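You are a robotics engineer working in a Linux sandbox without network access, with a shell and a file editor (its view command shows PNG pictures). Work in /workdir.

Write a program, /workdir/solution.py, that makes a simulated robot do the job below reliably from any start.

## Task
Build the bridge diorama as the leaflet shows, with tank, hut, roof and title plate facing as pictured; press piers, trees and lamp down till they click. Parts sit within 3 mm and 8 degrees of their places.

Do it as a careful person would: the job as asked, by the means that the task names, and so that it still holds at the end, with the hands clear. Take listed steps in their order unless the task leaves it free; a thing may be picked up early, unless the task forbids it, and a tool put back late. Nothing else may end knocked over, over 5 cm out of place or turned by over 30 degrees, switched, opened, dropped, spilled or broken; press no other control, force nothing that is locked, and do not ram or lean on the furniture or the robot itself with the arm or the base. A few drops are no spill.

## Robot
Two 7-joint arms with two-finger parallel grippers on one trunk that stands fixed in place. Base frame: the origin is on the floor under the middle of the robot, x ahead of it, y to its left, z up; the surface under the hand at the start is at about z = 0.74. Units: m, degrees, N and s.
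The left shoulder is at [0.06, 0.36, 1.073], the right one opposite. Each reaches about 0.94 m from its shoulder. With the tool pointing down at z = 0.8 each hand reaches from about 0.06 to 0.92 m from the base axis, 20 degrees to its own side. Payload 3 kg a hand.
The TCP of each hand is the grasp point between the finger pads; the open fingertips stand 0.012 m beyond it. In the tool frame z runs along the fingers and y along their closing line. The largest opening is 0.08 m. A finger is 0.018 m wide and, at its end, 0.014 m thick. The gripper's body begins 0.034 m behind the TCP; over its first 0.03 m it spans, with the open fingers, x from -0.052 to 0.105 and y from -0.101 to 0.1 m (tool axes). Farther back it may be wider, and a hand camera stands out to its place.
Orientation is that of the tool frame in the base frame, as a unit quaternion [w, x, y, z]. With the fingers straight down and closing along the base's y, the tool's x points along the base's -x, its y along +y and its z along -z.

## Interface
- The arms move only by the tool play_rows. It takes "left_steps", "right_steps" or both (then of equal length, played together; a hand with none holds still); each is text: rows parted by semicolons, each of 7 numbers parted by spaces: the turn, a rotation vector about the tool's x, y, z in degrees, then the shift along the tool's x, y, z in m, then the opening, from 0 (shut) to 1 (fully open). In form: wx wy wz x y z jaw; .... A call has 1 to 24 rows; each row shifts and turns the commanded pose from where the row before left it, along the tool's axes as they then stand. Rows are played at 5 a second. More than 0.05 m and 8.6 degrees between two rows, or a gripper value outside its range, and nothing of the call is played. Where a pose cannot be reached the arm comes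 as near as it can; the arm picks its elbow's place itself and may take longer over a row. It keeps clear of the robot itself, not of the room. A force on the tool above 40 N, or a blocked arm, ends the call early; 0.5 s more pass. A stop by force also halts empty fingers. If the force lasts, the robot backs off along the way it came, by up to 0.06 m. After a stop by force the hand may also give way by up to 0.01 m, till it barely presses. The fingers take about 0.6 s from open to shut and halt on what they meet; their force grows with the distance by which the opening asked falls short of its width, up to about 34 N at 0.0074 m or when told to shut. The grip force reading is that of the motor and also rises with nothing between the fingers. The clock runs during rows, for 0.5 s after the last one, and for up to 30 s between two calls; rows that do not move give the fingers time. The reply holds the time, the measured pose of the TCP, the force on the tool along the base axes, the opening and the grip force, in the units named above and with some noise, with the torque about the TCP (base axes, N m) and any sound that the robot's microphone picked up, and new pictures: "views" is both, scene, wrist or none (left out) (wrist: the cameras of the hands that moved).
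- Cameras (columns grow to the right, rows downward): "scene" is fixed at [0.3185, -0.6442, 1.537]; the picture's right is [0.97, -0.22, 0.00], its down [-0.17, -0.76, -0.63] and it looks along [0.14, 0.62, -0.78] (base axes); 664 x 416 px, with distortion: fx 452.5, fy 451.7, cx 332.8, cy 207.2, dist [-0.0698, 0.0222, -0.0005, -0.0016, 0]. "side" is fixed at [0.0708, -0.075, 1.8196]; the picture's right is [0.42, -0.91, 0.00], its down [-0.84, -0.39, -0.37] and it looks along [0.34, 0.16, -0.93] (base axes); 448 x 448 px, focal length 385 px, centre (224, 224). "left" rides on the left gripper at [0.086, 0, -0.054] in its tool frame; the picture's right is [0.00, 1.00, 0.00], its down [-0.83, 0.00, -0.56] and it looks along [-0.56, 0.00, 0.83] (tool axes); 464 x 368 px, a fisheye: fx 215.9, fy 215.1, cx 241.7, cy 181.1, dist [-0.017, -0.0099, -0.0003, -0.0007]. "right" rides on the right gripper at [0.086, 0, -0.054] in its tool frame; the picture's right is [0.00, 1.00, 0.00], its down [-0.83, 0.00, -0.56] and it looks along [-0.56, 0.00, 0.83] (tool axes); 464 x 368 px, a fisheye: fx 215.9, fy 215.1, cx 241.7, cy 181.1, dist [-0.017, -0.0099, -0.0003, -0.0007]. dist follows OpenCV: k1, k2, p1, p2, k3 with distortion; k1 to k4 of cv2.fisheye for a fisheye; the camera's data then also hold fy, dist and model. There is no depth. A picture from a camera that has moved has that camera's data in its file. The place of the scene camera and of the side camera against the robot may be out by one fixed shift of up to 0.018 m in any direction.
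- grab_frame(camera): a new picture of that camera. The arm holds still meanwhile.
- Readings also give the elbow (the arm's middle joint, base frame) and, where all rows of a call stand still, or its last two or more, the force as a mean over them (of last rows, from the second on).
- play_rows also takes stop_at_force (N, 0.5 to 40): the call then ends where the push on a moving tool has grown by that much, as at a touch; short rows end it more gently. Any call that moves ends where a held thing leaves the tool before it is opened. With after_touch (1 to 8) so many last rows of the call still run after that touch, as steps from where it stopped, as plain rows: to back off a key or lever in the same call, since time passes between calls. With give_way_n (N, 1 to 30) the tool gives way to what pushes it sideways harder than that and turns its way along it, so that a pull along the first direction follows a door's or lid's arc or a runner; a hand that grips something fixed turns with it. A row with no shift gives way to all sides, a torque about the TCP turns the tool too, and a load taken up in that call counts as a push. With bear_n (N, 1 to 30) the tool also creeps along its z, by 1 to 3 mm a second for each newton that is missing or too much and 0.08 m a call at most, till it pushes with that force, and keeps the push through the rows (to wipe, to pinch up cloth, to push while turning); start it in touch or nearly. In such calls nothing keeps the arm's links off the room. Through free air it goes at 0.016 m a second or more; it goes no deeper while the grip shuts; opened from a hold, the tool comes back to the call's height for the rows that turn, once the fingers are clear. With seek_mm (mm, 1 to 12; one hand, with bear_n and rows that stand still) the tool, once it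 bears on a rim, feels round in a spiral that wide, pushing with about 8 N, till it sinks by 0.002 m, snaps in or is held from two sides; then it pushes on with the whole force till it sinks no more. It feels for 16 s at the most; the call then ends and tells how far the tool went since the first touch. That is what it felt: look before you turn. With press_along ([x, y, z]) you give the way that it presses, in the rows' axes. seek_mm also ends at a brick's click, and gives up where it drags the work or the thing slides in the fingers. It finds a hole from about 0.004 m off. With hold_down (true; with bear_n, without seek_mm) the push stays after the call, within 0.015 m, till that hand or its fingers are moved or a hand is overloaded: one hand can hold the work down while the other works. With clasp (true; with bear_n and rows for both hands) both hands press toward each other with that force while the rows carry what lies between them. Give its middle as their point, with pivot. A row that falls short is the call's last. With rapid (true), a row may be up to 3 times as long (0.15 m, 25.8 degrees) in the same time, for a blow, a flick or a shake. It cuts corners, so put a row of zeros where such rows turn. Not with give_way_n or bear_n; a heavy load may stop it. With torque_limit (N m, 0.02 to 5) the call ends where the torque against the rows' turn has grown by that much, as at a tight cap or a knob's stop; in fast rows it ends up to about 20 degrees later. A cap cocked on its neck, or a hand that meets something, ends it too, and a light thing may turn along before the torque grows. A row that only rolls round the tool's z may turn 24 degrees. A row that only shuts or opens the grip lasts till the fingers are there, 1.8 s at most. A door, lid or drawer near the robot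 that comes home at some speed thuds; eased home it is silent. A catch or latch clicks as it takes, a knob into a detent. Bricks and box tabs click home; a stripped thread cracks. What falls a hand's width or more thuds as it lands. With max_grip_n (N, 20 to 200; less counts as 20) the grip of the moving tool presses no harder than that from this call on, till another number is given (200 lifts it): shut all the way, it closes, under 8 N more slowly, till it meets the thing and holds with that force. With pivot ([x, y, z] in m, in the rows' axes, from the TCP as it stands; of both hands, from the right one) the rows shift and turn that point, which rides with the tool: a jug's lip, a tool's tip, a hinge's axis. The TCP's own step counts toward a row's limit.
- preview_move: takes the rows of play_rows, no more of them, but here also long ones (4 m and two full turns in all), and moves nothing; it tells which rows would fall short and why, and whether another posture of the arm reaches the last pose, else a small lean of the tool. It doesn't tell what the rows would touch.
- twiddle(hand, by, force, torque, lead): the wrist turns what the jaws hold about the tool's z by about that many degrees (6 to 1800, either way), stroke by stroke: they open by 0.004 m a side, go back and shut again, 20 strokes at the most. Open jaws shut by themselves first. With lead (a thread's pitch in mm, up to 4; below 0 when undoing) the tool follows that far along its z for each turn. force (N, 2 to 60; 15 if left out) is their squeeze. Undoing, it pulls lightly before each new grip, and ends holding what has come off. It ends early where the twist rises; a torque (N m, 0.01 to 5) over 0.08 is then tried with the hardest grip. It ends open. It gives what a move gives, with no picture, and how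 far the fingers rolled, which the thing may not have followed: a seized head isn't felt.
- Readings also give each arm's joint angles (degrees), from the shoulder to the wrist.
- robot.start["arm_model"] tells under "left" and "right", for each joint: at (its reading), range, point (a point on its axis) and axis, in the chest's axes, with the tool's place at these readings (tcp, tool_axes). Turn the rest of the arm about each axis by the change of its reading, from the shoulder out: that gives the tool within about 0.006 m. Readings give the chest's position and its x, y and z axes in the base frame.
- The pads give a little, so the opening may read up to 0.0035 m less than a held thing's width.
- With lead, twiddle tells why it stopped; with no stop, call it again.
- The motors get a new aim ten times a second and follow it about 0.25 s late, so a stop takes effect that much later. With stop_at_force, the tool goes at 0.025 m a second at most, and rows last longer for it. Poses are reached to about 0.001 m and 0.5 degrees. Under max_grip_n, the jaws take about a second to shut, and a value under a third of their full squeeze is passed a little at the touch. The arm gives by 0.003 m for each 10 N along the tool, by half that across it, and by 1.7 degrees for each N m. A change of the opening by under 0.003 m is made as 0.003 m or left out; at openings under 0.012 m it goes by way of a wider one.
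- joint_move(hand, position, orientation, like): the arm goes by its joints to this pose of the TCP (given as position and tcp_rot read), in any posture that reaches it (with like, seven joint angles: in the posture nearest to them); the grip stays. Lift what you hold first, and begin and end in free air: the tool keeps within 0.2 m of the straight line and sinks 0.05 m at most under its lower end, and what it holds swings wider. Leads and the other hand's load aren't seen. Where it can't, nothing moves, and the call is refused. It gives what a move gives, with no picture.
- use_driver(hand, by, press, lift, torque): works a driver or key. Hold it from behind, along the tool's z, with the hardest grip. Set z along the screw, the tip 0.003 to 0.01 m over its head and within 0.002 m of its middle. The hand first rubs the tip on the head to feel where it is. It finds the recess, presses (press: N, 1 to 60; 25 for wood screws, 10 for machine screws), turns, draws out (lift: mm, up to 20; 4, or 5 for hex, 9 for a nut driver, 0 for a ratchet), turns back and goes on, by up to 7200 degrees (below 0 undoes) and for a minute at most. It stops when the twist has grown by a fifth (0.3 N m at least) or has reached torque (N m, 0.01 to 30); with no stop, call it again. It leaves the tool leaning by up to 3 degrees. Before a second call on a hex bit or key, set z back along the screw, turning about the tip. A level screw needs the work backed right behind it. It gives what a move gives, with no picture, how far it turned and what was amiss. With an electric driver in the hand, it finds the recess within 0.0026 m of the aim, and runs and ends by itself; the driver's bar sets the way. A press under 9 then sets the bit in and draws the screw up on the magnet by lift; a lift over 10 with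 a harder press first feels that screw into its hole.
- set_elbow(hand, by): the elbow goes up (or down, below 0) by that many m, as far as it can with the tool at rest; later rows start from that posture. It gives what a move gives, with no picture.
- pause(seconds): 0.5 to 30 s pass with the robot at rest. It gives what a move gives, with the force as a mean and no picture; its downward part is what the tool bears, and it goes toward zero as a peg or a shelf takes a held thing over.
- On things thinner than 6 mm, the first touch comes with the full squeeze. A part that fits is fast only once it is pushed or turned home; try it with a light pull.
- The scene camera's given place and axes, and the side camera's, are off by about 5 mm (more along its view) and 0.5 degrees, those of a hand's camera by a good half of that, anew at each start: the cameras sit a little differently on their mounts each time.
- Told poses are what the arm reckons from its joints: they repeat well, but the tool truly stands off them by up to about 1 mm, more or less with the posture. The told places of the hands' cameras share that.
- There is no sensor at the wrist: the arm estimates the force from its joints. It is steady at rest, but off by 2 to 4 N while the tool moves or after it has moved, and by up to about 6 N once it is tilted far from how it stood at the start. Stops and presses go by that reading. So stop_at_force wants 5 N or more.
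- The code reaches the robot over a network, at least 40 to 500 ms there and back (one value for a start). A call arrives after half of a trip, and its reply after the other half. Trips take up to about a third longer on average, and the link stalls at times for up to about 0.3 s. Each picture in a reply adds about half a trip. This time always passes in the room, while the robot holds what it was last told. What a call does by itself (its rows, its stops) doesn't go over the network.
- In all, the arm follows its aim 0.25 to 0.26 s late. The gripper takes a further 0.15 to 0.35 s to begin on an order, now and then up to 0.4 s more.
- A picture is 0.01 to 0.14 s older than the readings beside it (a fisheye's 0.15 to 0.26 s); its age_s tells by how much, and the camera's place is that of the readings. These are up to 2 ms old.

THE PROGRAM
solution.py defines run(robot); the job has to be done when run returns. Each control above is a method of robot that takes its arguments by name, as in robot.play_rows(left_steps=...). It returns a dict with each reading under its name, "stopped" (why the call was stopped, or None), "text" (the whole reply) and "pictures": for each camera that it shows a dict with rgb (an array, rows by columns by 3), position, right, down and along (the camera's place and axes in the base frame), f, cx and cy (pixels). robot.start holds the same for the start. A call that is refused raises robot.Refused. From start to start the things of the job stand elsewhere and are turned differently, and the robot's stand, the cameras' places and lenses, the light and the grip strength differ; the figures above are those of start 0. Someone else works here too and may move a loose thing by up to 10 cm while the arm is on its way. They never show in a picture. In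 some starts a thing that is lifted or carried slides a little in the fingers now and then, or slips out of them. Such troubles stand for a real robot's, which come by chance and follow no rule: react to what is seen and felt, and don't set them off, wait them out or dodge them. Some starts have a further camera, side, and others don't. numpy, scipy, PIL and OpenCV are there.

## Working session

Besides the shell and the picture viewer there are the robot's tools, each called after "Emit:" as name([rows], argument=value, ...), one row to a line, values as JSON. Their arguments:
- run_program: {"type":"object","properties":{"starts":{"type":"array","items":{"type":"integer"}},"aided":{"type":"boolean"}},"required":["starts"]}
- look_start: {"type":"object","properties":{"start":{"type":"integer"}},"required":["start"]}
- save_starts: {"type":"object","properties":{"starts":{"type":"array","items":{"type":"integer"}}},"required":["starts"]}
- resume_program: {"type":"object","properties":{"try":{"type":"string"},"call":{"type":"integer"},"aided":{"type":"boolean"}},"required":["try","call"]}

Start 0 reads:
time: 0.0
left_position: [0.5689, 0.3276, 1.0582]
left_tcp_rot: [0.0, 0.0, 1.0, 0.0]
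left_contact_force: [0.0, 0.0, 0.0]
left_moment: [0.0, 0.0, 0.0]
left_finger_gap: 0.08
left_grasp_force: 0.0
left_joint angles: [0.2, -5.6, 3.4, 127.1, 0.4, 58.4, 3.3]
left_elbow: [0.1109, 0.355, 1.396]
right_position: [0.5623, -0.2255, 1.078]
right_tcp_rot: [0.0, 0.0, 1.0, 0.0]
right_contact_force: [0.0, 0.0, 0.0]
right_moment: [0.0, 0.0, 0.0]
right_finger_gap: 0.08
right_grasp_force: 0.1
right_joint angles: [9.6, -4.9, 5.3, 123.3, 0.5, 61.6, 14.6]
right_elbow: [0.113, -0.3429, 1.395]
chest position: [0.0, -0.0, 1.0729]
chest axes: [[1.0, -0.0002, 0.0], [0.0002, 1.0, 0.0], [0.0, 0.0, 1.0]]
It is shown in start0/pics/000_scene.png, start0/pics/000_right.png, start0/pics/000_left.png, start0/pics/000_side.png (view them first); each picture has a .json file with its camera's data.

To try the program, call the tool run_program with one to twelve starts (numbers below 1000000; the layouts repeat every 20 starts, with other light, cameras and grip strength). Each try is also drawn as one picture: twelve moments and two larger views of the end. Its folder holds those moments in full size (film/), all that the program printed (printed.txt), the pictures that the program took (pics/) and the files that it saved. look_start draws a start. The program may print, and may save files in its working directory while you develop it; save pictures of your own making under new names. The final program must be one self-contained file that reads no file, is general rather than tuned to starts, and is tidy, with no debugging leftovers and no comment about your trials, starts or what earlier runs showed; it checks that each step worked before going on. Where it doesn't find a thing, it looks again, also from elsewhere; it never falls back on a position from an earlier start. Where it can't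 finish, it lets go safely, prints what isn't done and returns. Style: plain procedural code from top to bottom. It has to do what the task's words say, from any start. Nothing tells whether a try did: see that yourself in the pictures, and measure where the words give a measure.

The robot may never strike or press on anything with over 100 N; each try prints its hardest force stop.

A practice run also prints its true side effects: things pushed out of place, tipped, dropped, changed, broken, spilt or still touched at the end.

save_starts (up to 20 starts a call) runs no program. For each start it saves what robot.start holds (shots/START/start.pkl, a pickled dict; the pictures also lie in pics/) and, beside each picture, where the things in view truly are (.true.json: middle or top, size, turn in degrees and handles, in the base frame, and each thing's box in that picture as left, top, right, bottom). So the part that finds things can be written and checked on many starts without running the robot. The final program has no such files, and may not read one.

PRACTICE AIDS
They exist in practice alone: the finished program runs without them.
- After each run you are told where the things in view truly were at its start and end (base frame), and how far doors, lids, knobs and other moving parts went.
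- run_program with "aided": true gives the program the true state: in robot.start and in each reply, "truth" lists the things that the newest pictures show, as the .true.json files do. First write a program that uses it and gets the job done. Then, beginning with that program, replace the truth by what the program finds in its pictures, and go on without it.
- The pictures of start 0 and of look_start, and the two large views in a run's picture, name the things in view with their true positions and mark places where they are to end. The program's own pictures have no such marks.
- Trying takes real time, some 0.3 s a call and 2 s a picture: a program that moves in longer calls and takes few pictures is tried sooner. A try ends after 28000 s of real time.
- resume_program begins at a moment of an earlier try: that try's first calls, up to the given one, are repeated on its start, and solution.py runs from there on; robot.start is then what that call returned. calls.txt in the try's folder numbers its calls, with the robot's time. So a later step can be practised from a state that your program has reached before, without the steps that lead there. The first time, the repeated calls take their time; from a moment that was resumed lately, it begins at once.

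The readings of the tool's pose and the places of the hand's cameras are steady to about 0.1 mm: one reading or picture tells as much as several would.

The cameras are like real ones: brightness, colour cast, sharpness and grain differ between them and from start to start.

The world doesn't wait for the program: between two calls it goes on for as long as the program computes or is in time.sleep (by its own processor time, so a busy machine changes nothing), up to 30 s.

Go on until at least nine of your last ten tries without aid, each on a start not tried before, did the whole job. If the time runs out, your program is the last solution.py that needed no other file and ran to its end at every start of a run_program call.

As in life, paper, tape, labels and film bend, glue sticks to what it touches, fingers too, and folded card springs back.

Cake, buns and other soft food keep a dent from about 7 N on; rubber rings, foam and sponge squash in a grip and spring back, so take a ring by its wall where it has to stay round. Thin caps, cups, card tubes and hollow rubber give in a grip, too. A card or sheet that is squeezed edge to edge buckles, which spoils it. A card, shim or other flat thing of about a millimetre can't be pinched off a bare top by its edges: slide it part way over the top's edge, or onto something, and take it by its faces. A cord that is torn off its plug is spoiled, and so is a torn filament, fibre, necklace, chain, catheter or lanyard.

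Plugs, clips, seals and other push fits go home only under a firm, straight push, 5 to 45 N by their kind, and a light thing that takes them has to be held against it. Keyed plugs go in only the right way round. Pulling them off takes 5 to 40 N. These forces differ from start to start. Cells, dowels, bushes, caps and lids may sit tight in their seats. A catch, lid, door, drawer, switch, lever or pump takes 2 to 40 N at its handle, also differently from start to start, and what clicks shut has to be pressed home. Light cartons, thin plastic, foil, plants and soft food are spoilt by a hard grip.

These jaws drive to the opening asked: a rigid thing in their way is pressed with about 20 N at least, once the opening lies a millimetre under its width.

```bash
cd /workdir; ls -laR . | head -50; cat start0/pics/*.json; nproc; free -g; python3 -c "import cv2, scipy, numpy; print(cv2.__version__, scipy.__version__, numpy.__version__)"; pip list 2>/dev/null
```

```text
.:
total 16
drwxr-xr-x  4 agent agent 4096 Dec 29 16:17 .
drwxr-xr-x 22 root  root  4096 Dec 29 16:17 ..
drwxr-xr-x  2 agent agent 4096 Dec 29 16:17 pics
drwxr-xr-x  3 agent agent 4096 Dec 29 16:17 start0

./pics:
total 8
drwxr-xr-x 2 agent agent 4096 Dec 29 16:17 .
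drwxr-xr-x 4 agent agent 4096 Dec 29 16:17 ..

./start0:
total 12
drwxr-xr-x 3 agent agent 4096 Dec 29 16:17 .
drwxr-xr-x 4 agent agent 4096 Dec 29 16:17 ..
drwxr-xr-x 2 agent agent 4096 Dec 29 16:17 pics

./start0/pics:
total 1276
drwxr-xr-x 2 agent agent   4096 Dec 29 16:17 .
drwxr-xr-x 3 agent agent   4096 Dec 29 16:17 ..
-rw-r--r-- 1 agent agent    275 Jan  1  1970 000_left.json
-rw-r--r-- 1 agent agent 251485 Jan  1  1970 000_left.png
-rw-r--r-- 1 agent agent    273 Jan  1  1970 000_right.json
-rw-r--r-- 1 agent agent 280057 Jan  1  1970 000_right.png
-rw-r--r-- 1 agent agent    278 Jan  1  1970 000_scene.json
-rw-r--r-- 1 agent agent 448030 Jan  1  1970 000_scene.png
-rw-r--r-- 1 agent agent    198 Jan  1  1970 000_side.json
-rw-r--r-- 1 agent agent 291073 Jan  1  1970 000_side.png
{"position": [0.4831, 0.3274, 1.1124], "right": [-0.0001, 1.0, -0.0014], "down": [0.8263, 0.0009, 0.5632], "along": [0.5632, -0.0011, -0.8263], "f": 215.9, "cx": 241.7, "cy": 181.1, "fy": 215.1, "dist": [-0.017, -0.0099, -0.0003, -0.0007], "model": "fisheye", "age_s": 0.231}{"position": [0.4767, -0.2266, 1.1314], "right": [0.0002, 1.0, -0.0014], "down": [0.827, 0.0006, 0.5623], "along": [0.5623, -0.0012, -0.827], "f": 215.9, "cx": 241.7, "cy": 181.1, "fy": 215.1, "dist": [-0.017, -0.0099, -0.0003, -0.0007], "model": "fisheye", "age_s": 0.189}{"position": [0.3185, -0.6442, 1.537], "right": [0.9745, -0.2244, 0.0], "down": [-0.1739, -0.7553, -0.6319], "along": [0.1418, 0.6158, -0.7751], "f": 452.5, "cx": 332.8, "cy": 207.2, "fy": 451.7, "dist": [-0.0698, 0.0222, -0.0005, -0.0016, 0], "model": "radial", "age_s": 0.095}{"position": [0.0708, -0.075, 1.8196], "right": [0.4176, -0.9087, 0.0], "down": [-0.8436, -0.3877, -0.3714], "along": [0.3375, 0.1551, -0.9285], "f": 384.6, "cx": 224.0, "cy":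 224.0, "age_s": 0.095}2
               total        used        free      shared  buff/cache   available
Mem:               3           0           3           0           0           3
Swap:              0           0           0
4.12.0 1.16.1 2.3.5
```

View /workdir/start0/pics/000_scene.png

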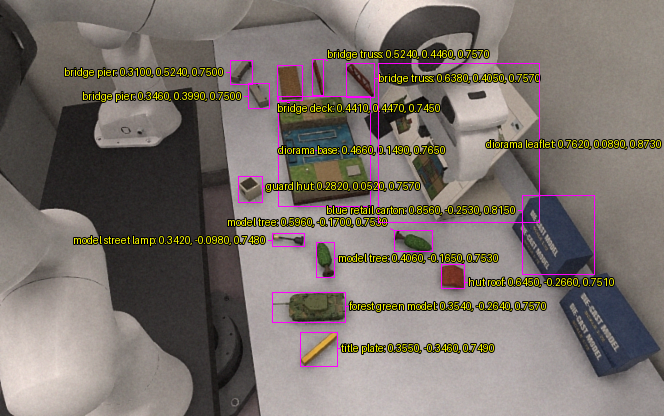

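View /workdir/start0/pics/000_right.png

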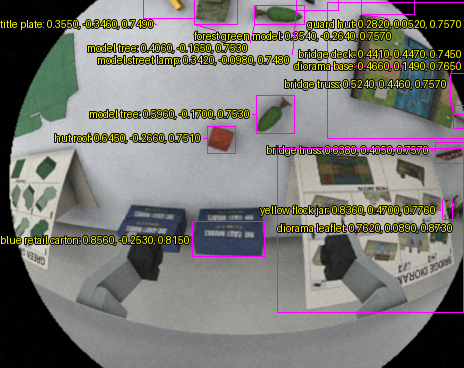

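View /workdir/start0/pics/000_left.png

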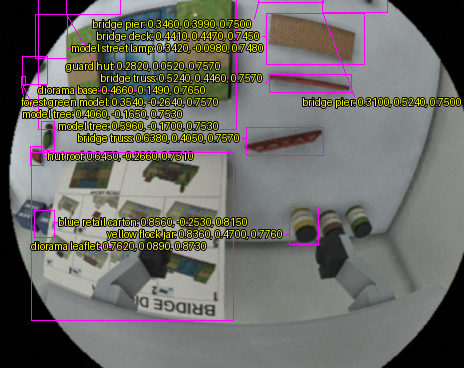

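View /workdir/start0/pics/000_side.png

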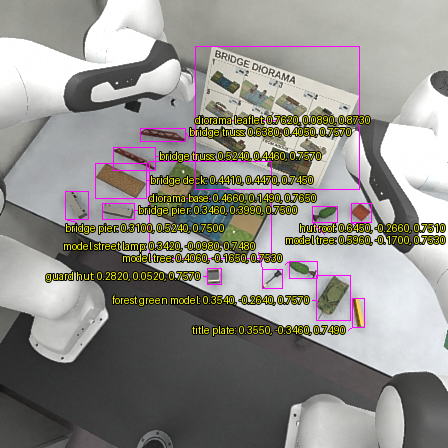

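Emit:
save_starts(starts=[0,1,2,3,4,5,6,7,8,9,10,11,12,13,14,15,16,17,18,19])

```text
shots/0: start.pkl, pics/000_scene.true.json, pics/000_right.true.json, pics/000_left.true.json, pics/000_side.true.json
shots/1: start.pkl, pics/000_scene.true.json, pics/000_right.true.json, pics/000_left.true.json, pics/000_side.true.json
shots/2: start.pkl, pics/000_scene.true.json, pics/000_right.true.json, pics/000_left.true.json, pics/000_side.true.json
shots/3: start.pkl, pics/000_scene.true.json, pics/000_right.true.json, pics/000_left.true.json, pics/000_side.true.json
shots/4: start.pkl, pics/000_scene.true.json, pics/000_right.true.json, pics/000_left.true.json, pics/000_side.true.json
shots/5: start.pkl, pics/000_scene.true.json, pics/000_right.true.json, pics/000_left.true.json, pics/000_side.true.json
shots/6: start.pkl, pics/000_scene.true.json, pics/000_right.true.json, pics/000_left.true.json, pics/000_side.true.json
shots/7: start.pkl, pics/000_scene.true.json, pics/000_right.true.json, pics/000_left.true.json, pics/000_side.true.json
shots/8: start.pkl, pics/000_scene.true.json, pics/000_right.true.json, pics/000_left.true.json, pics/000_side.true.json
shots/9: start.pkl, pics/000_scene.true.json, pics/000_right.true.json, pics/000_left.true.json, pics/000_side.true.json
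shots/10: start.pkl, pics/000_scene.true.json, pics/000_right.true.json, pics/000_left.true.json, pics/000_side.true.json
shots/11: start.pkl, pics/000_scene.true.json, pics/000_right.true.json, pics/000_left.true.json, pics/000_side.true.json
shots/12: start.pkl, pics/000_scene.true.json, pics/000_right.true.json, pics/000_left.true.json, pics/000_side.true.json
shots/13: start.pkl, pics/000_scene.true.json, pics/000_right.true.json, pics/000_left.true.json, pics/000_side.true.json
shots/14: start.pkl, pics/000_scene.true.json, pics/000_right.true.json, pics/000_left.true.json, pics/000_side.true.json
shots/15: start.pkl, pics/000_scene.true.json, pics/000_right.true.json, pics/000_left.true.json, pics/000_side.true.json
shots/16: start.pkl, pics/000_scene.true.json, pics/000_right.true.json, pics/000_left.true.json, pics/000_side.true.json
shots/17: start.pkl, pics/000_scene.true.json, pics/000_right.true.json, pics/000_left.true.json, pics/000_side.true.json
shots/18: start.pkl, pics/000_scene.true.json, pics/000_right.true.json, pics/000_left.true.json, pics/000_side.true.json
shots/19: start.pkl, pics/000_scene.true.json, pics/000_right.true.json, pics/000_left.true.json, pics/000_side.true.json
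```

```bash
cd /workdir; ls shots/0/pics; for f in shots/0/pics/*.true.json; do echo $f; cat $f; echo; done; python3 -c "
import pickle
d=pickle.load(open('shots/0/start.pkl','rb'))
for k,v in d.items():
    if k=='pictures':
        for c,p in v.items(): print(c,{a:(b if a!='rgb' else b.shape) for a,b in p.items()})
    else: print(k,':',v)
"
```

```text
000_left.json
000_left.png
000_left.true.json
000_right.json
000_right.png
000_right.true.json
000_scene.json
000_scene.png
000_scene.true.json
000_side.json
000_side.png
000_side.true.json
shots/0/pics/000_left.true.json
{"time_s": 0.0, "things": [{"name": "diorama base", "centre": [0.466, 0.149, 0.765], "size": [0.324, 0.176, 0.051], "yaw": -93.0, "tilt": 0, "foot_top_z": [0.74, 0.791], "box": [38, -9, 236, 129]}, {"name": "bridge truss", "centre": [0.638, 0.405, 0.757], "size": [0.15, 0.008, 0.034], "yaw": -76.0, "tilt": 0, "foot_top_z": [0.74, 0.774], "box": [246, 127, 323, 155]}, {"name": "bridge truss", "centre": [0.524, 0.446, 0.757], "size": [0.15, 0.008, 0.034], "yaw": -92.0, "tilt": 0, "foot_top_z": [0.74, 0.774], "box": [269, 74, 351, 92]}, {"name": "bridge deck", "centre": [0.441, 0.447, 0.745], "size": [0.15, 0.056, 0.011], "yaw": -94.0, "tilt": 0, "foot_top_z": [0.74, 0.751], "box": [266, 13, 364, 64]}, {"name": "guard hut", "centre": [0.282, 0.052, 0.757], "size": [0.036, 0.036, 0.034], "yaw": -152.0, "tilt": 0, "foot_top_z": [0.74, 0.774], "box": [66, -30, 120, 14]}, {"name": "hut roof", "centre": [0.645, -0.266, 0.751], "size": [0.042, 0.044, 0.023], "yaw": -112.0, "tilt": 0, "foot_top_z": [0.74, 0.763], "box": [30, 146, 43, 165]}, {"name": "title plate", "centre": [0.355, -0.346, 0.749], "size": [0.076, 0.014, 0.019], "yaw": -151.0, "tilt": 0, "foot_top_z": [0.74, 0.759]}, {"name": "forest green model",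 "centre": [0.354, -0.264, 0.757], "size": [0.134, 0.05, 0.033], "yaw": 169.0, "tilt": 0, "foot_top_z": [0.74, 0.773], "box": [21, 76, 25, 85]}, {"name": "bridge pier", "centre": [0.346, 0.399, 0.75], "size": [0.02, 0.088, 0.026], "yaw": -168.0, "tilt": 90, "foot_top_z": [0.74, 0.76], "box": [258, -30, 323, 2]}, {"name": "model tree", "centre": [0.596, -0.17, 0.753], "size": [0.027, 0.027, 0.079], "yaw": 140.0, "tilt": 90, "foot_top_z": [0.74, 0.767], "box": [41, 121, 54, 150]}, {"name": "bridge pier", "centre": [0.31, 0.524, 0.75], "size": [0.02, 0.088, 0.026], "yaw": 150.0, "tilt": 90, "foot_top_z": [0.74, 0.76], "box": [322, -40, 387, 12]}, {"name": "model tree", "centre": [0.406, -0.165, 0.753], "size": [0.027, 0.027, 0.079], "yaw": -90.0, "tilt": 90, "foot_top_z": [0.74, 0.767], "box": [22, 56, 47, 84]}, {"name": "model street lamp", "centre": [0.342, -0.098, 0.748], "size": [0.02, 0.02, 0.067], "yaw": 74.0, "tilt": 93, "foot_top_z": [0.735, 0.762], "box": [35, 14, 67, 58]}, {"name": "diorama leaflet", "centre": [0.762, 0.089, 0.873], "size": [0.42, 0.193, 0.265], "yaw": -90.0, "tilt": 0, "foot_top_z": [0.74, 1.005], "box": [31, 152, 233, 320]}, {"name": "blue retail carton", "centre": [0.856, -0.253, 0.815], "size": [0.15, 0.058, 0.05], "yaw": -92.0, "tilt": 0, "foot_top_z": [0.79, 0.84], "box": [34, 210, 54, 237]}, {"name": "yellow flock jar", "centre": [0.836, 0.47, 0.776], "size": [0.052, 0.052, 0.072], "yaw": -74.0, "tilt": 0, "foot_top_z": [0.74, 0.812], "box": [289, 207, 318, 244]}]}
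shots/0/pics/000_right.true.json
{"time_s": 0.0, "things": [{"name": "diorama base", "centre": [0.466, 0.149, 0.765], "size": [0.324, 0.176, 0.051], "yaw": -93.0, "tilt": 0, "foot_top_z": [0.74, 0.791], "box": [327, 2, 474, 138]}, {"name": "bridge truss", "centre": [0.638, 0.405, 0.757], "size": [0.15, 0.008, 0.034], "yaw": -76.0, "tilt": 0, "foot_top_z": [0.74, 0.774], "box": [435, 142, 464, 163]}, {"name": "bridge truss", "centre": [0.524, 0.446, 0.757], "size": [0.15, 0.008, 0.034], "yaw": -92.0, "tilt": 0, "foot_top_z": [0.74, 0.774], "box": [453, 114, 472, 128]}, {"name": "bridge deck", "centre": [0.441, 0.447, 0.745], "size": [0.15, 0.056, 0.011], "yaw": -94.0, "tilt": 0, "foot_top_z": [0.74, 0.751], "box": [450, 73, 468, 105]}, {"name": "guard hut", "centre": [0.282, 0.052, 0.757], "size": [0.036, 0.036, 0.034], "yaw": -152.0, "tilt": 0, "foot_top_z": [0.74, 0.774], "box": [361, -30, 414, 14]}, {"name": "hut roof", "centre": [0.645, -0.266, 0.751], "size": [0.042, 0.044, 0.023], "yaw": -112.0, "tilt": 0, "foot_top_z": [0.74, 0.763], "box": [207, 126, 235, 153]}, {"name": "title plate", "centre": [0.355, -0.346, 0.749], "size": [0.076, 0.014, 0.019], "yaw": -151.0, "tilt": 0, "foot_top_z": [0.74, 0.759], "box": [143, -27, 194, 18]}, {"name": "forest green model", "centre": [0.354, -0.264, 0.757], "size": [0.134, 0.05, 0.033], "yaw": 169.0, "tilt": 0, "foot_top_z": [0.74, 0.773], "box": [194, -45, 237, 24]}, {"name": "bridge pier", "centre": [0.346, 0.399, 0.75], "size": [0.02, 0.088, 0.026], "yaw": -168.0, "tilt": 90, "foot_top_z": [0.74, 0.76]}, {"name": "model tree", "centre": [0.596, -0.17, 0.753], "size": [0.027, 0.027, 0.079], "yaw": 140.0, "tilt": 90, "foot_top_z": [0.74, 0.767], "box": [256, 95, 294, 133]}, {"name": "bridge pier", "centre": [0.31, 0.524, 0.75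], "size": [0.02, 0.088, 0.026], "yaw": 150.0, "tilt": 90, "foot_top_z": [0.74, 0.76]}, {"name": "model tree", "centre": [0.406, -0.165, 0.753], "size": [0.027, 0.027, 0.079], "yaw": -90.0, "tilt": 90, "foot_top_z": [0.74, 0.767], "box": [254, 5, 304, 24]}, {"name": "model street lamp", "centre": [0.342, -0.098, 0.748], "size": [0.02, 0.02, 0.067], "yaw": 74.0, "tilt": 93, "foot_top_z": [0.735, 0.762], "box": [296, -27, 338, 10]}, {"name": "diorama leaflet", "centre": [0.762, 0.089, 0.873], "size": [0.42, 0.193, 0.265], "yaw": -90.0, "tilt": 0, "foot_top_z": [0.74, 1.005], "box": [277, 148, 463, 312]}, {"name": "blue retail carton", "centre": [0.856, -0.253, 0.815], "size": [0.15, 0.058, 0.05], "yaw": -92.0, "tilt": 0, "foot_top_z": [0.79, 0.84], "box": [192, 221, 264, 256]}, {"name": "yellow flock jar", "centre": [0.836, 0.47, 0.776], "size": [0.052, 0.052, 0.072], "yaw": -74.0, "tilt": 0, "foot_top_z": [0.74, 0.812], "box": [442, 199, 452, 219]}]}
shots/0/pics/000_scene.true.json
{"time_s": 0.0, "things": [{"name": "diorama base", "centre": [0.466, 0.149, 0.765], "size": [0.324, 0.176, 0.051], "yaw": -93.0, "tilt": 0, "foot_top_z": [0.74, 0.791], "box": [278, 96, 370, 206]}, {"name": "bridge truss", "centre": [0.638, 0.405, 0.757], "size": [0.15, 0.008, 0.034], "yaw": -76.0, "tilt": 0, "foot_top_z": [0.74, 0.774], "box": [346, 63, 374, 97]}, {"name": "bridge truss", "centre": [0.524, 0.446, 0.757], "size": [0.15, 0.008, 0.034], "yaw": -92.0, "tilt": 0, "foot_top_z": [0.74, 0.774], "box": [312, 59, 323, 95]}, {"name": "bridge deck", "centre": [0.441, 0.447, 0.745], "size": [0.15, 0.056, 0.011], "yaw": -94.0, "tilt": 0, "foot_top_z": [0.74, 0.751], "box": [277, 65, 302, 100]}, {"name": "guard hut", "centre": [0.282, 0.052, 0.757], "size": [0.036, 0.036, 0.034], "yaw": -152.0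, "tilt": 0, "foot_top_z": [0.74, 0.774], "box": [238, 176, 262, 202]}, {"name": "hut roof", "centre": [0.645, -0.266, 0.751], "size": [0.042, 0.044, 0.023], "yaw": -112.0, "tilt": 0, "foot_top_z": [0.74, 0.763], "box": [441, 264, 464, 288]}, {"name": "title plate", "centre": [0.355, -0.346, 0.749], "size": [0.076, 0.014, 0.019], "yaw": -151.0, "tilt": 0, "foot_top_z": [0.74, 0.759], "box": [300, 332, 337, 366]}, {"name": "forest green model", "centre": [0.354, -0.264, 0.757], "size": [0.134, 0.05, 0.033], "yaw": 169.0, "tilt": 0, "foot_top_z": [0.74, 0.773], "box": [272, 292, 345, 322]}, {"name": "bridge pier", "centre": [0.346, 0.399, 0.75], "size": [0.02, 0.088, 0.026], "yaw": -168.0, "tilt": 90, "foot_top_z": [0.74, 0.76], "box": [248, 83, 269, 108]}, {"name": "model tree", "centre": [0.596, -0.17, 0.753], "size": [0.027, 0.027, 0.079], "yaw": 140.0, "tilt": 90, "foot_top_z": [0.74, 0.767], "box": [394, 230, 432, 251]}, {"name": "bridge pier", "centre": [0.31, 0.524, 0.75], "size": [0.02, 0.088, 0.026], "yaw": 150.0, "tilt": 90, "foot_top_z": [0.74, 0.76], "box": [230, 60, 252, 84]}, {"name": "model tree", "centre": [0.406, -0.165, 0.753], "size": [0.027, 0.027, 0.079], "yaw": -90.0, "tilt": 90, "foot_top_z": [0.74, 0.767], "box": [316, 242, 334, 277]}, {"name": "model street lamp", "centre": [0.342, -0.098, 0.748], "size": [0.02, 0.02, 0.067], "yaw": 74.0, "tilt": 93, "foot_top_z": [0.735, 0.762], "box": [272, 233, 304, 246]}, {"name": "diorama leaflet", "centre": [0.762, 0.089, 0.873], "size": [0.42, 0.193, 0.265], "yaw": -90.0, "tilt": 0, "foot_top_z": [0.74, 1.005], "box": [378, 63, 539, 222]}, {"name": "blue retail carton", "centre": [0.856, -0.253, 0.815], "size": [0.15, 0.058, 0.05], "yaw": -92.0, "tilt": 0, "foot_top_z": [0.79, 0.84], "box": [522, 195, 594, 274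]}, {"name": "yellow flock jar", "centre": [0.836, 0.47, 0.776], "size": [0.052, 0.052, 0.072], "yaw": -74.0, "tilt": 0, "foot_top_z": [0.74, 0.812]}]}
shots/0/pics/000_side.true.json
{"time_s": 0.0, "things": [{"name": "diorama base", "centre": [0.466, 0.149, 0.765], "size": [0.324, 0.176, 0.051], "yaw": -93.0, "tilt": 0, "foot_top_z": [0.74, 0.791], "box": [149, 161, 271, 258]}, {"name": "bridge truss", "centre": [0.638, 0.405, 0.757], "size": [0.15, 0.008, 0.034], "yaw": -76.0, "tilt": 0, "foot_top_z": [0.74, 0.774], "box": [140, 128, 185, 141]}, {"name": "bridge truss", "centre": [0.524, 0.446, 0.757], "size": [0.15, 0.008, 0.034], "yaw": -92.0, "tilt": 0, "foot_top_z": [0.74, 0.774], "box": [113, 147, 155, 170]}, {"name": "bridge deck", "centre": [0.441, 0.447, 0.745], "size": [0.15, 0.056, 0.011], "yaw": -94.0, "tilt": 0, "foot_top_z": [0.74, 0.751], "box": [95, 163, 146, 198]}, {"name": "guard hut", "centre": [0.282, 0.052, 0.757], "size": [0.036, 0.036, 0.034], "yaw": -152.0, "tilt": 0, "foot_top_z": [0.74, 0.774], "box": [207, 268, 221, 284]}, {"name": "hut roof", "centre": [0.645, -0.266, 0.751], "size": [0.042, 0.044, 0.023], "yaw": -112.0, "tilt": 0, "foot_top_z": [0.74, 0.763], "box": [351, 203, 371, 222]}, {"name": "title plate", "centre": [0.355, -0.346, 0.749], "size": [0.076, 0.014, 0.019], "yaw": -151.0, "tilt": 0, "foot_top_z": [0.74, 0.759], "box": [352, 298, 364, 327]}, {"name": "forest green model", "centre": [0.354, -0.264, 0.757], "size": [0.134, 0.05, 0.033], "yaw": 169.0, "tilt": 0, "foot_top_z": [0.74, 0.773], "box": [316, 275, 350, 320]}, {"name": "bridge pier", "centre": [0.346, 0.399, 0.75], "size": [0.02, 0.088, 0.026], "yaw": -168.0, "tilt": 90, "foot_top_z": [0.74, 0.76], "box": [102, 203, 134, 219]}, {"name": "model tree", "centre": [0.596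, -0.17, 0.753], "size": [0.027, 0.027, 0.079], "yaw": 140.0, "tilt": 90, "foot_top_z": [0.74, 0.767], "box": [312, 206, 337, 222]}, {"name": "bridge pier", "centre": [0.31, 0.524, 0.75], "size": [0.02, 0.088, 0.026], "yaw": 150.0, "tilt": 90, "foot_top_z": [0.74, 0.76], "box": [65, 191, 88, 219]}, {"name": "model tree", "centre": [0.406, -0.165, 0.753], "size": [0.027, 0.027, 0.079], "yaw": -90.0, "tilt": 90, "foot_top_z": [0.74, 0.767], "box": [289, 261, 317, 278]}, {"name": "model street lamp", "centre": [0.342, -0.098, 0.748], "size": [0.02, 0.02, 0.067], "yaw": 74.0, "tilt": 93, "foot_top_z": [0.735, 0.762], "box": [262, 269, 282, 288]}, {"name": "diorama leaflet", "centre": [0.762, 0.089, 0.873], "size": [0.42, 0.193, 0.265], "yaw": -90.0, "tilt": 0, "foot_top_z": [0.74, 1.005], "box": [195, 46, 359, 189]}, {"name": "blue retail carton", "centre": [0.856, -0.253, 0.815], "size": [0.15, 0.058, 0.05], "yaw": -92.0, "tilt": 0, "foot_top_z": [0.79, 0.84]}, {"name": "yellow flock jar", "centre": [0.836, 0.47, 0.776], "size": [0.052, 0.052, 0.072], "yaw": -74.0, "tilt": 0, "foot_top_z": [0.74, 0.812]}]}
stopped : None
text : time: 0.0
left_position: [0.5689, 0.3276, 1.0582]
left_tcp_rot: [0.0, 0.0, 1.0, 0.0]
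left_contact_force: [0.0, 0.0, 0.0]
left_moment: [0.0, 0.0, 0.0]
left_finger_gap: 0.08
left_grasp_force: 0.0
left_joint angles: [0.2, -5.6, 3.4, 127.1, 0.4, 58.4, 3.3]
left_elbow: [0.1109, 0.355, 1.396]
right_position: [0.5623, -0.2255, 1.078]
right_tcp_rot: [0.0, 0.0, 1.0, 0.0]
right_contact_force: [0.0, 0.0, 0.0]
right_moment: [0.0, 0.0, 0.0]
right_finger_gap: 0.08
right_grasp_force: 0.1
right_joint angles: [9.6, -4.9, 5.3, 123.3, 0.5, 61.6, 14.6]
right_elbow: [0.113, -0.3429, 1.395]
chest position: [0.0, -0.0, 1.0729]
chest axes: [[1.0, -0.0002, 0.0], [0.0002, 1.0, 0.0], [0.0, 0.0, 1.0]]
time : 0.0
left_position : [0.5689, 0.3276, 1.0582]
left_tcp_rot : [0.0, 0.0, 1.0, 0.0]
left_contact_force : [0.0, 0.0, 0.0]
left_moment : [0.0, 0.0, 0.0]
left_finger_gap : 0.08
left_grasp_force : 0.0
left_joint angles : [0.2, -5.6, 3.4, 127.1, 0.4, 58.4, 3.3]
left_elbow : [0.1109, 0.355, 1.396]
right_position : [0.5623, -0.2255, 1.078]
right_tcp_rot : [0.0, 0.0, 1.0, 0.0]
right_contact_force : [0.0, 0.0, 0.0]
right_moment : [0.0, 0.0, 0.0]
right_finger_gap : 0.08
right_grasp_force : 0.1
right_joint angles : [9.6, -4.9, 5.3, 123.3, 0.5, 61.6, 14.6]
right_elbow : [0.113, -0.3429, 1.395]
chest position : [0.0, -0.0, 1.0729]
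chest axes : [[1.0, -0.0002, 0.0], [0.0002, 1.0, 0.0], [0.0, 0.0, 1.0]]
scene {'position': array([ 0.3185, -0.6442,  1.537 ]), 'right': array([ 0.9745, -0.2244,  0.    ]), 'down': array([-0.1739, -0.7553, -0.6319]), 'along': array([ 0.1418,  0.6158, -0.7751]), 'f': 452.5, 'cx': 332.8, 'cy': 207.2, 'fy': 451.7, 'dist': array([-0.0698,  0.0222, -0.0005, -0.0016,  0.    ]), 'model': 'radial', 'age_s': 0.095, 'rgb': (416, 664, 3)}
right {'position': array([ 0.4767, -0.2266,  1.1314]), 'right': array([ 2.0e-04,  1.0e+00, -1.4e-03]), 'down': array([8.270e-01, 6.000e-04, 5.623e-01]), 'along': array([ 0.5623, -0.0012, -0.827 ]), 'f': 215.9, 'cx': 241.7, 'cy': 181.1, 'fy': 215.1, 'dist': array([-0.017 , -0.0099, -0.0003, -0.0007]), 'model': 'fisheye', 'age_s': 0.189, 'rgb': (368, 464, 3)}
left {'position': array([0.4831, 0.3274, 1.1124]), 'right': array([-1.0e-04,  1.0e+00, -1.4e-03]), 'down': array([0.8263, 0.0009, 0.5632]), 'along': array([ 0.5632, -0.0011, -0.8263]), 'f': 215.9, 'cx': 241.7, 'cy': 181.1, 'fy': 215.1, 'dist': array([-0.017 , -0.0099, -0.0003, -0.0007]), 'model': 'fisheye', 'age_s': 0.231, 'rgb': (368, 464, 3)}
side {'position': array([ 0.0708, -0.075 ,  1.8196]), 'right': array([ 0.4176, -0.9087,  0.    ]), 'down': array([-0.8436, -0.3877, -0.3714]), 'along': array([ 0.3375,  0.1551, -0.9285]), 'f': 384.6, 'cx': 224.0, 'cy': 224.0, 'age_s': 0.095, 'rgb': (448, 448, 3)}
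arm_model : {'left': {'at': [0.18, -5.59, 3.4, 127.12, 0.42, 58.42, 3.33], 'range': [[-164.0, 164.0], [-99.0, 99.0], [-164.0, 164.0], [6.0, 174.0], [-164.0, 164.0], [-33.0, 179.0], [-209.0, 119.0]], 'point': [[0.06, 0.36, 0.0], [0.06, 0.36, 0.0], [0.0292, 0.3601, 0.3145], [0.1112, 0.355, 0.3225], [0.4809, 0.3327, 0.192], [0.4809, 0.3327, 0.192], [0.5689, 0.3275, 0.085]], 'axis': [[0.0, 0.0, -1.0], [0.0031, 1.0, 0.0], [0.0974, -0.0003, -0.9952], [0.062, 0.9981, 0.0058], [-0.8508, 0.0499, 0.523], [0.0583, 0.9983, -0.0004], [-0.0007, 0.0004, 1.0]], 'slides': [False, False, False, False, False, False, False], 'tcp': [0.5689, 0.3275, -0.015], 'tool_axes': [[-1.0, 0.0001, -0.0007], [0.0001, 1.0, -0.0004], [0.0007, -0.0004, -1.0]]}, 'right': {'at': [9.61, -4.93, 5.26, 123.29, 0.51, 61.64, 14.62], 'range': [[-164.0, 164.0], [-99.0, 99.0], [-164.0, 164.0], [6.0, 174.0], [-164.0, 164.0], [-33.0, 179.0], [-209.0, 119.0]], 'point': [[0.06, -0.36, 0.0], [0.06, -0.36, 0.0], [0.0332, -0.3645, 0.3148], [0.1127, -0.3434, 0.3219], [0.4774, -0.2476, 0.2119], [0.4774, -0.2476, 0.2119], [0.5625, -0.2255, 0.1049]], 'axis': [[0.0, 0.0, 1.0], [-0.167, 0.986, 0.0], [-0.0847, -0.0143, 0.9963], [-0.2562, 0.9666, -0.0079], [0.8514, 0.2218, -0.4753], [-0.2521, 0.9677, 0.0], [-0.0004, -0.0001, -1.0]], 'slides': [False, False, False, False, False, False, False], 'tcp': [0.5624, -0.2255, 0.0049], 'tool_axes': [[-1.0, 0.0002, 0.0004], [0.0002, 1.0, -0.0001], [-0.0004, -0.0001, -1.0]]}}
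```

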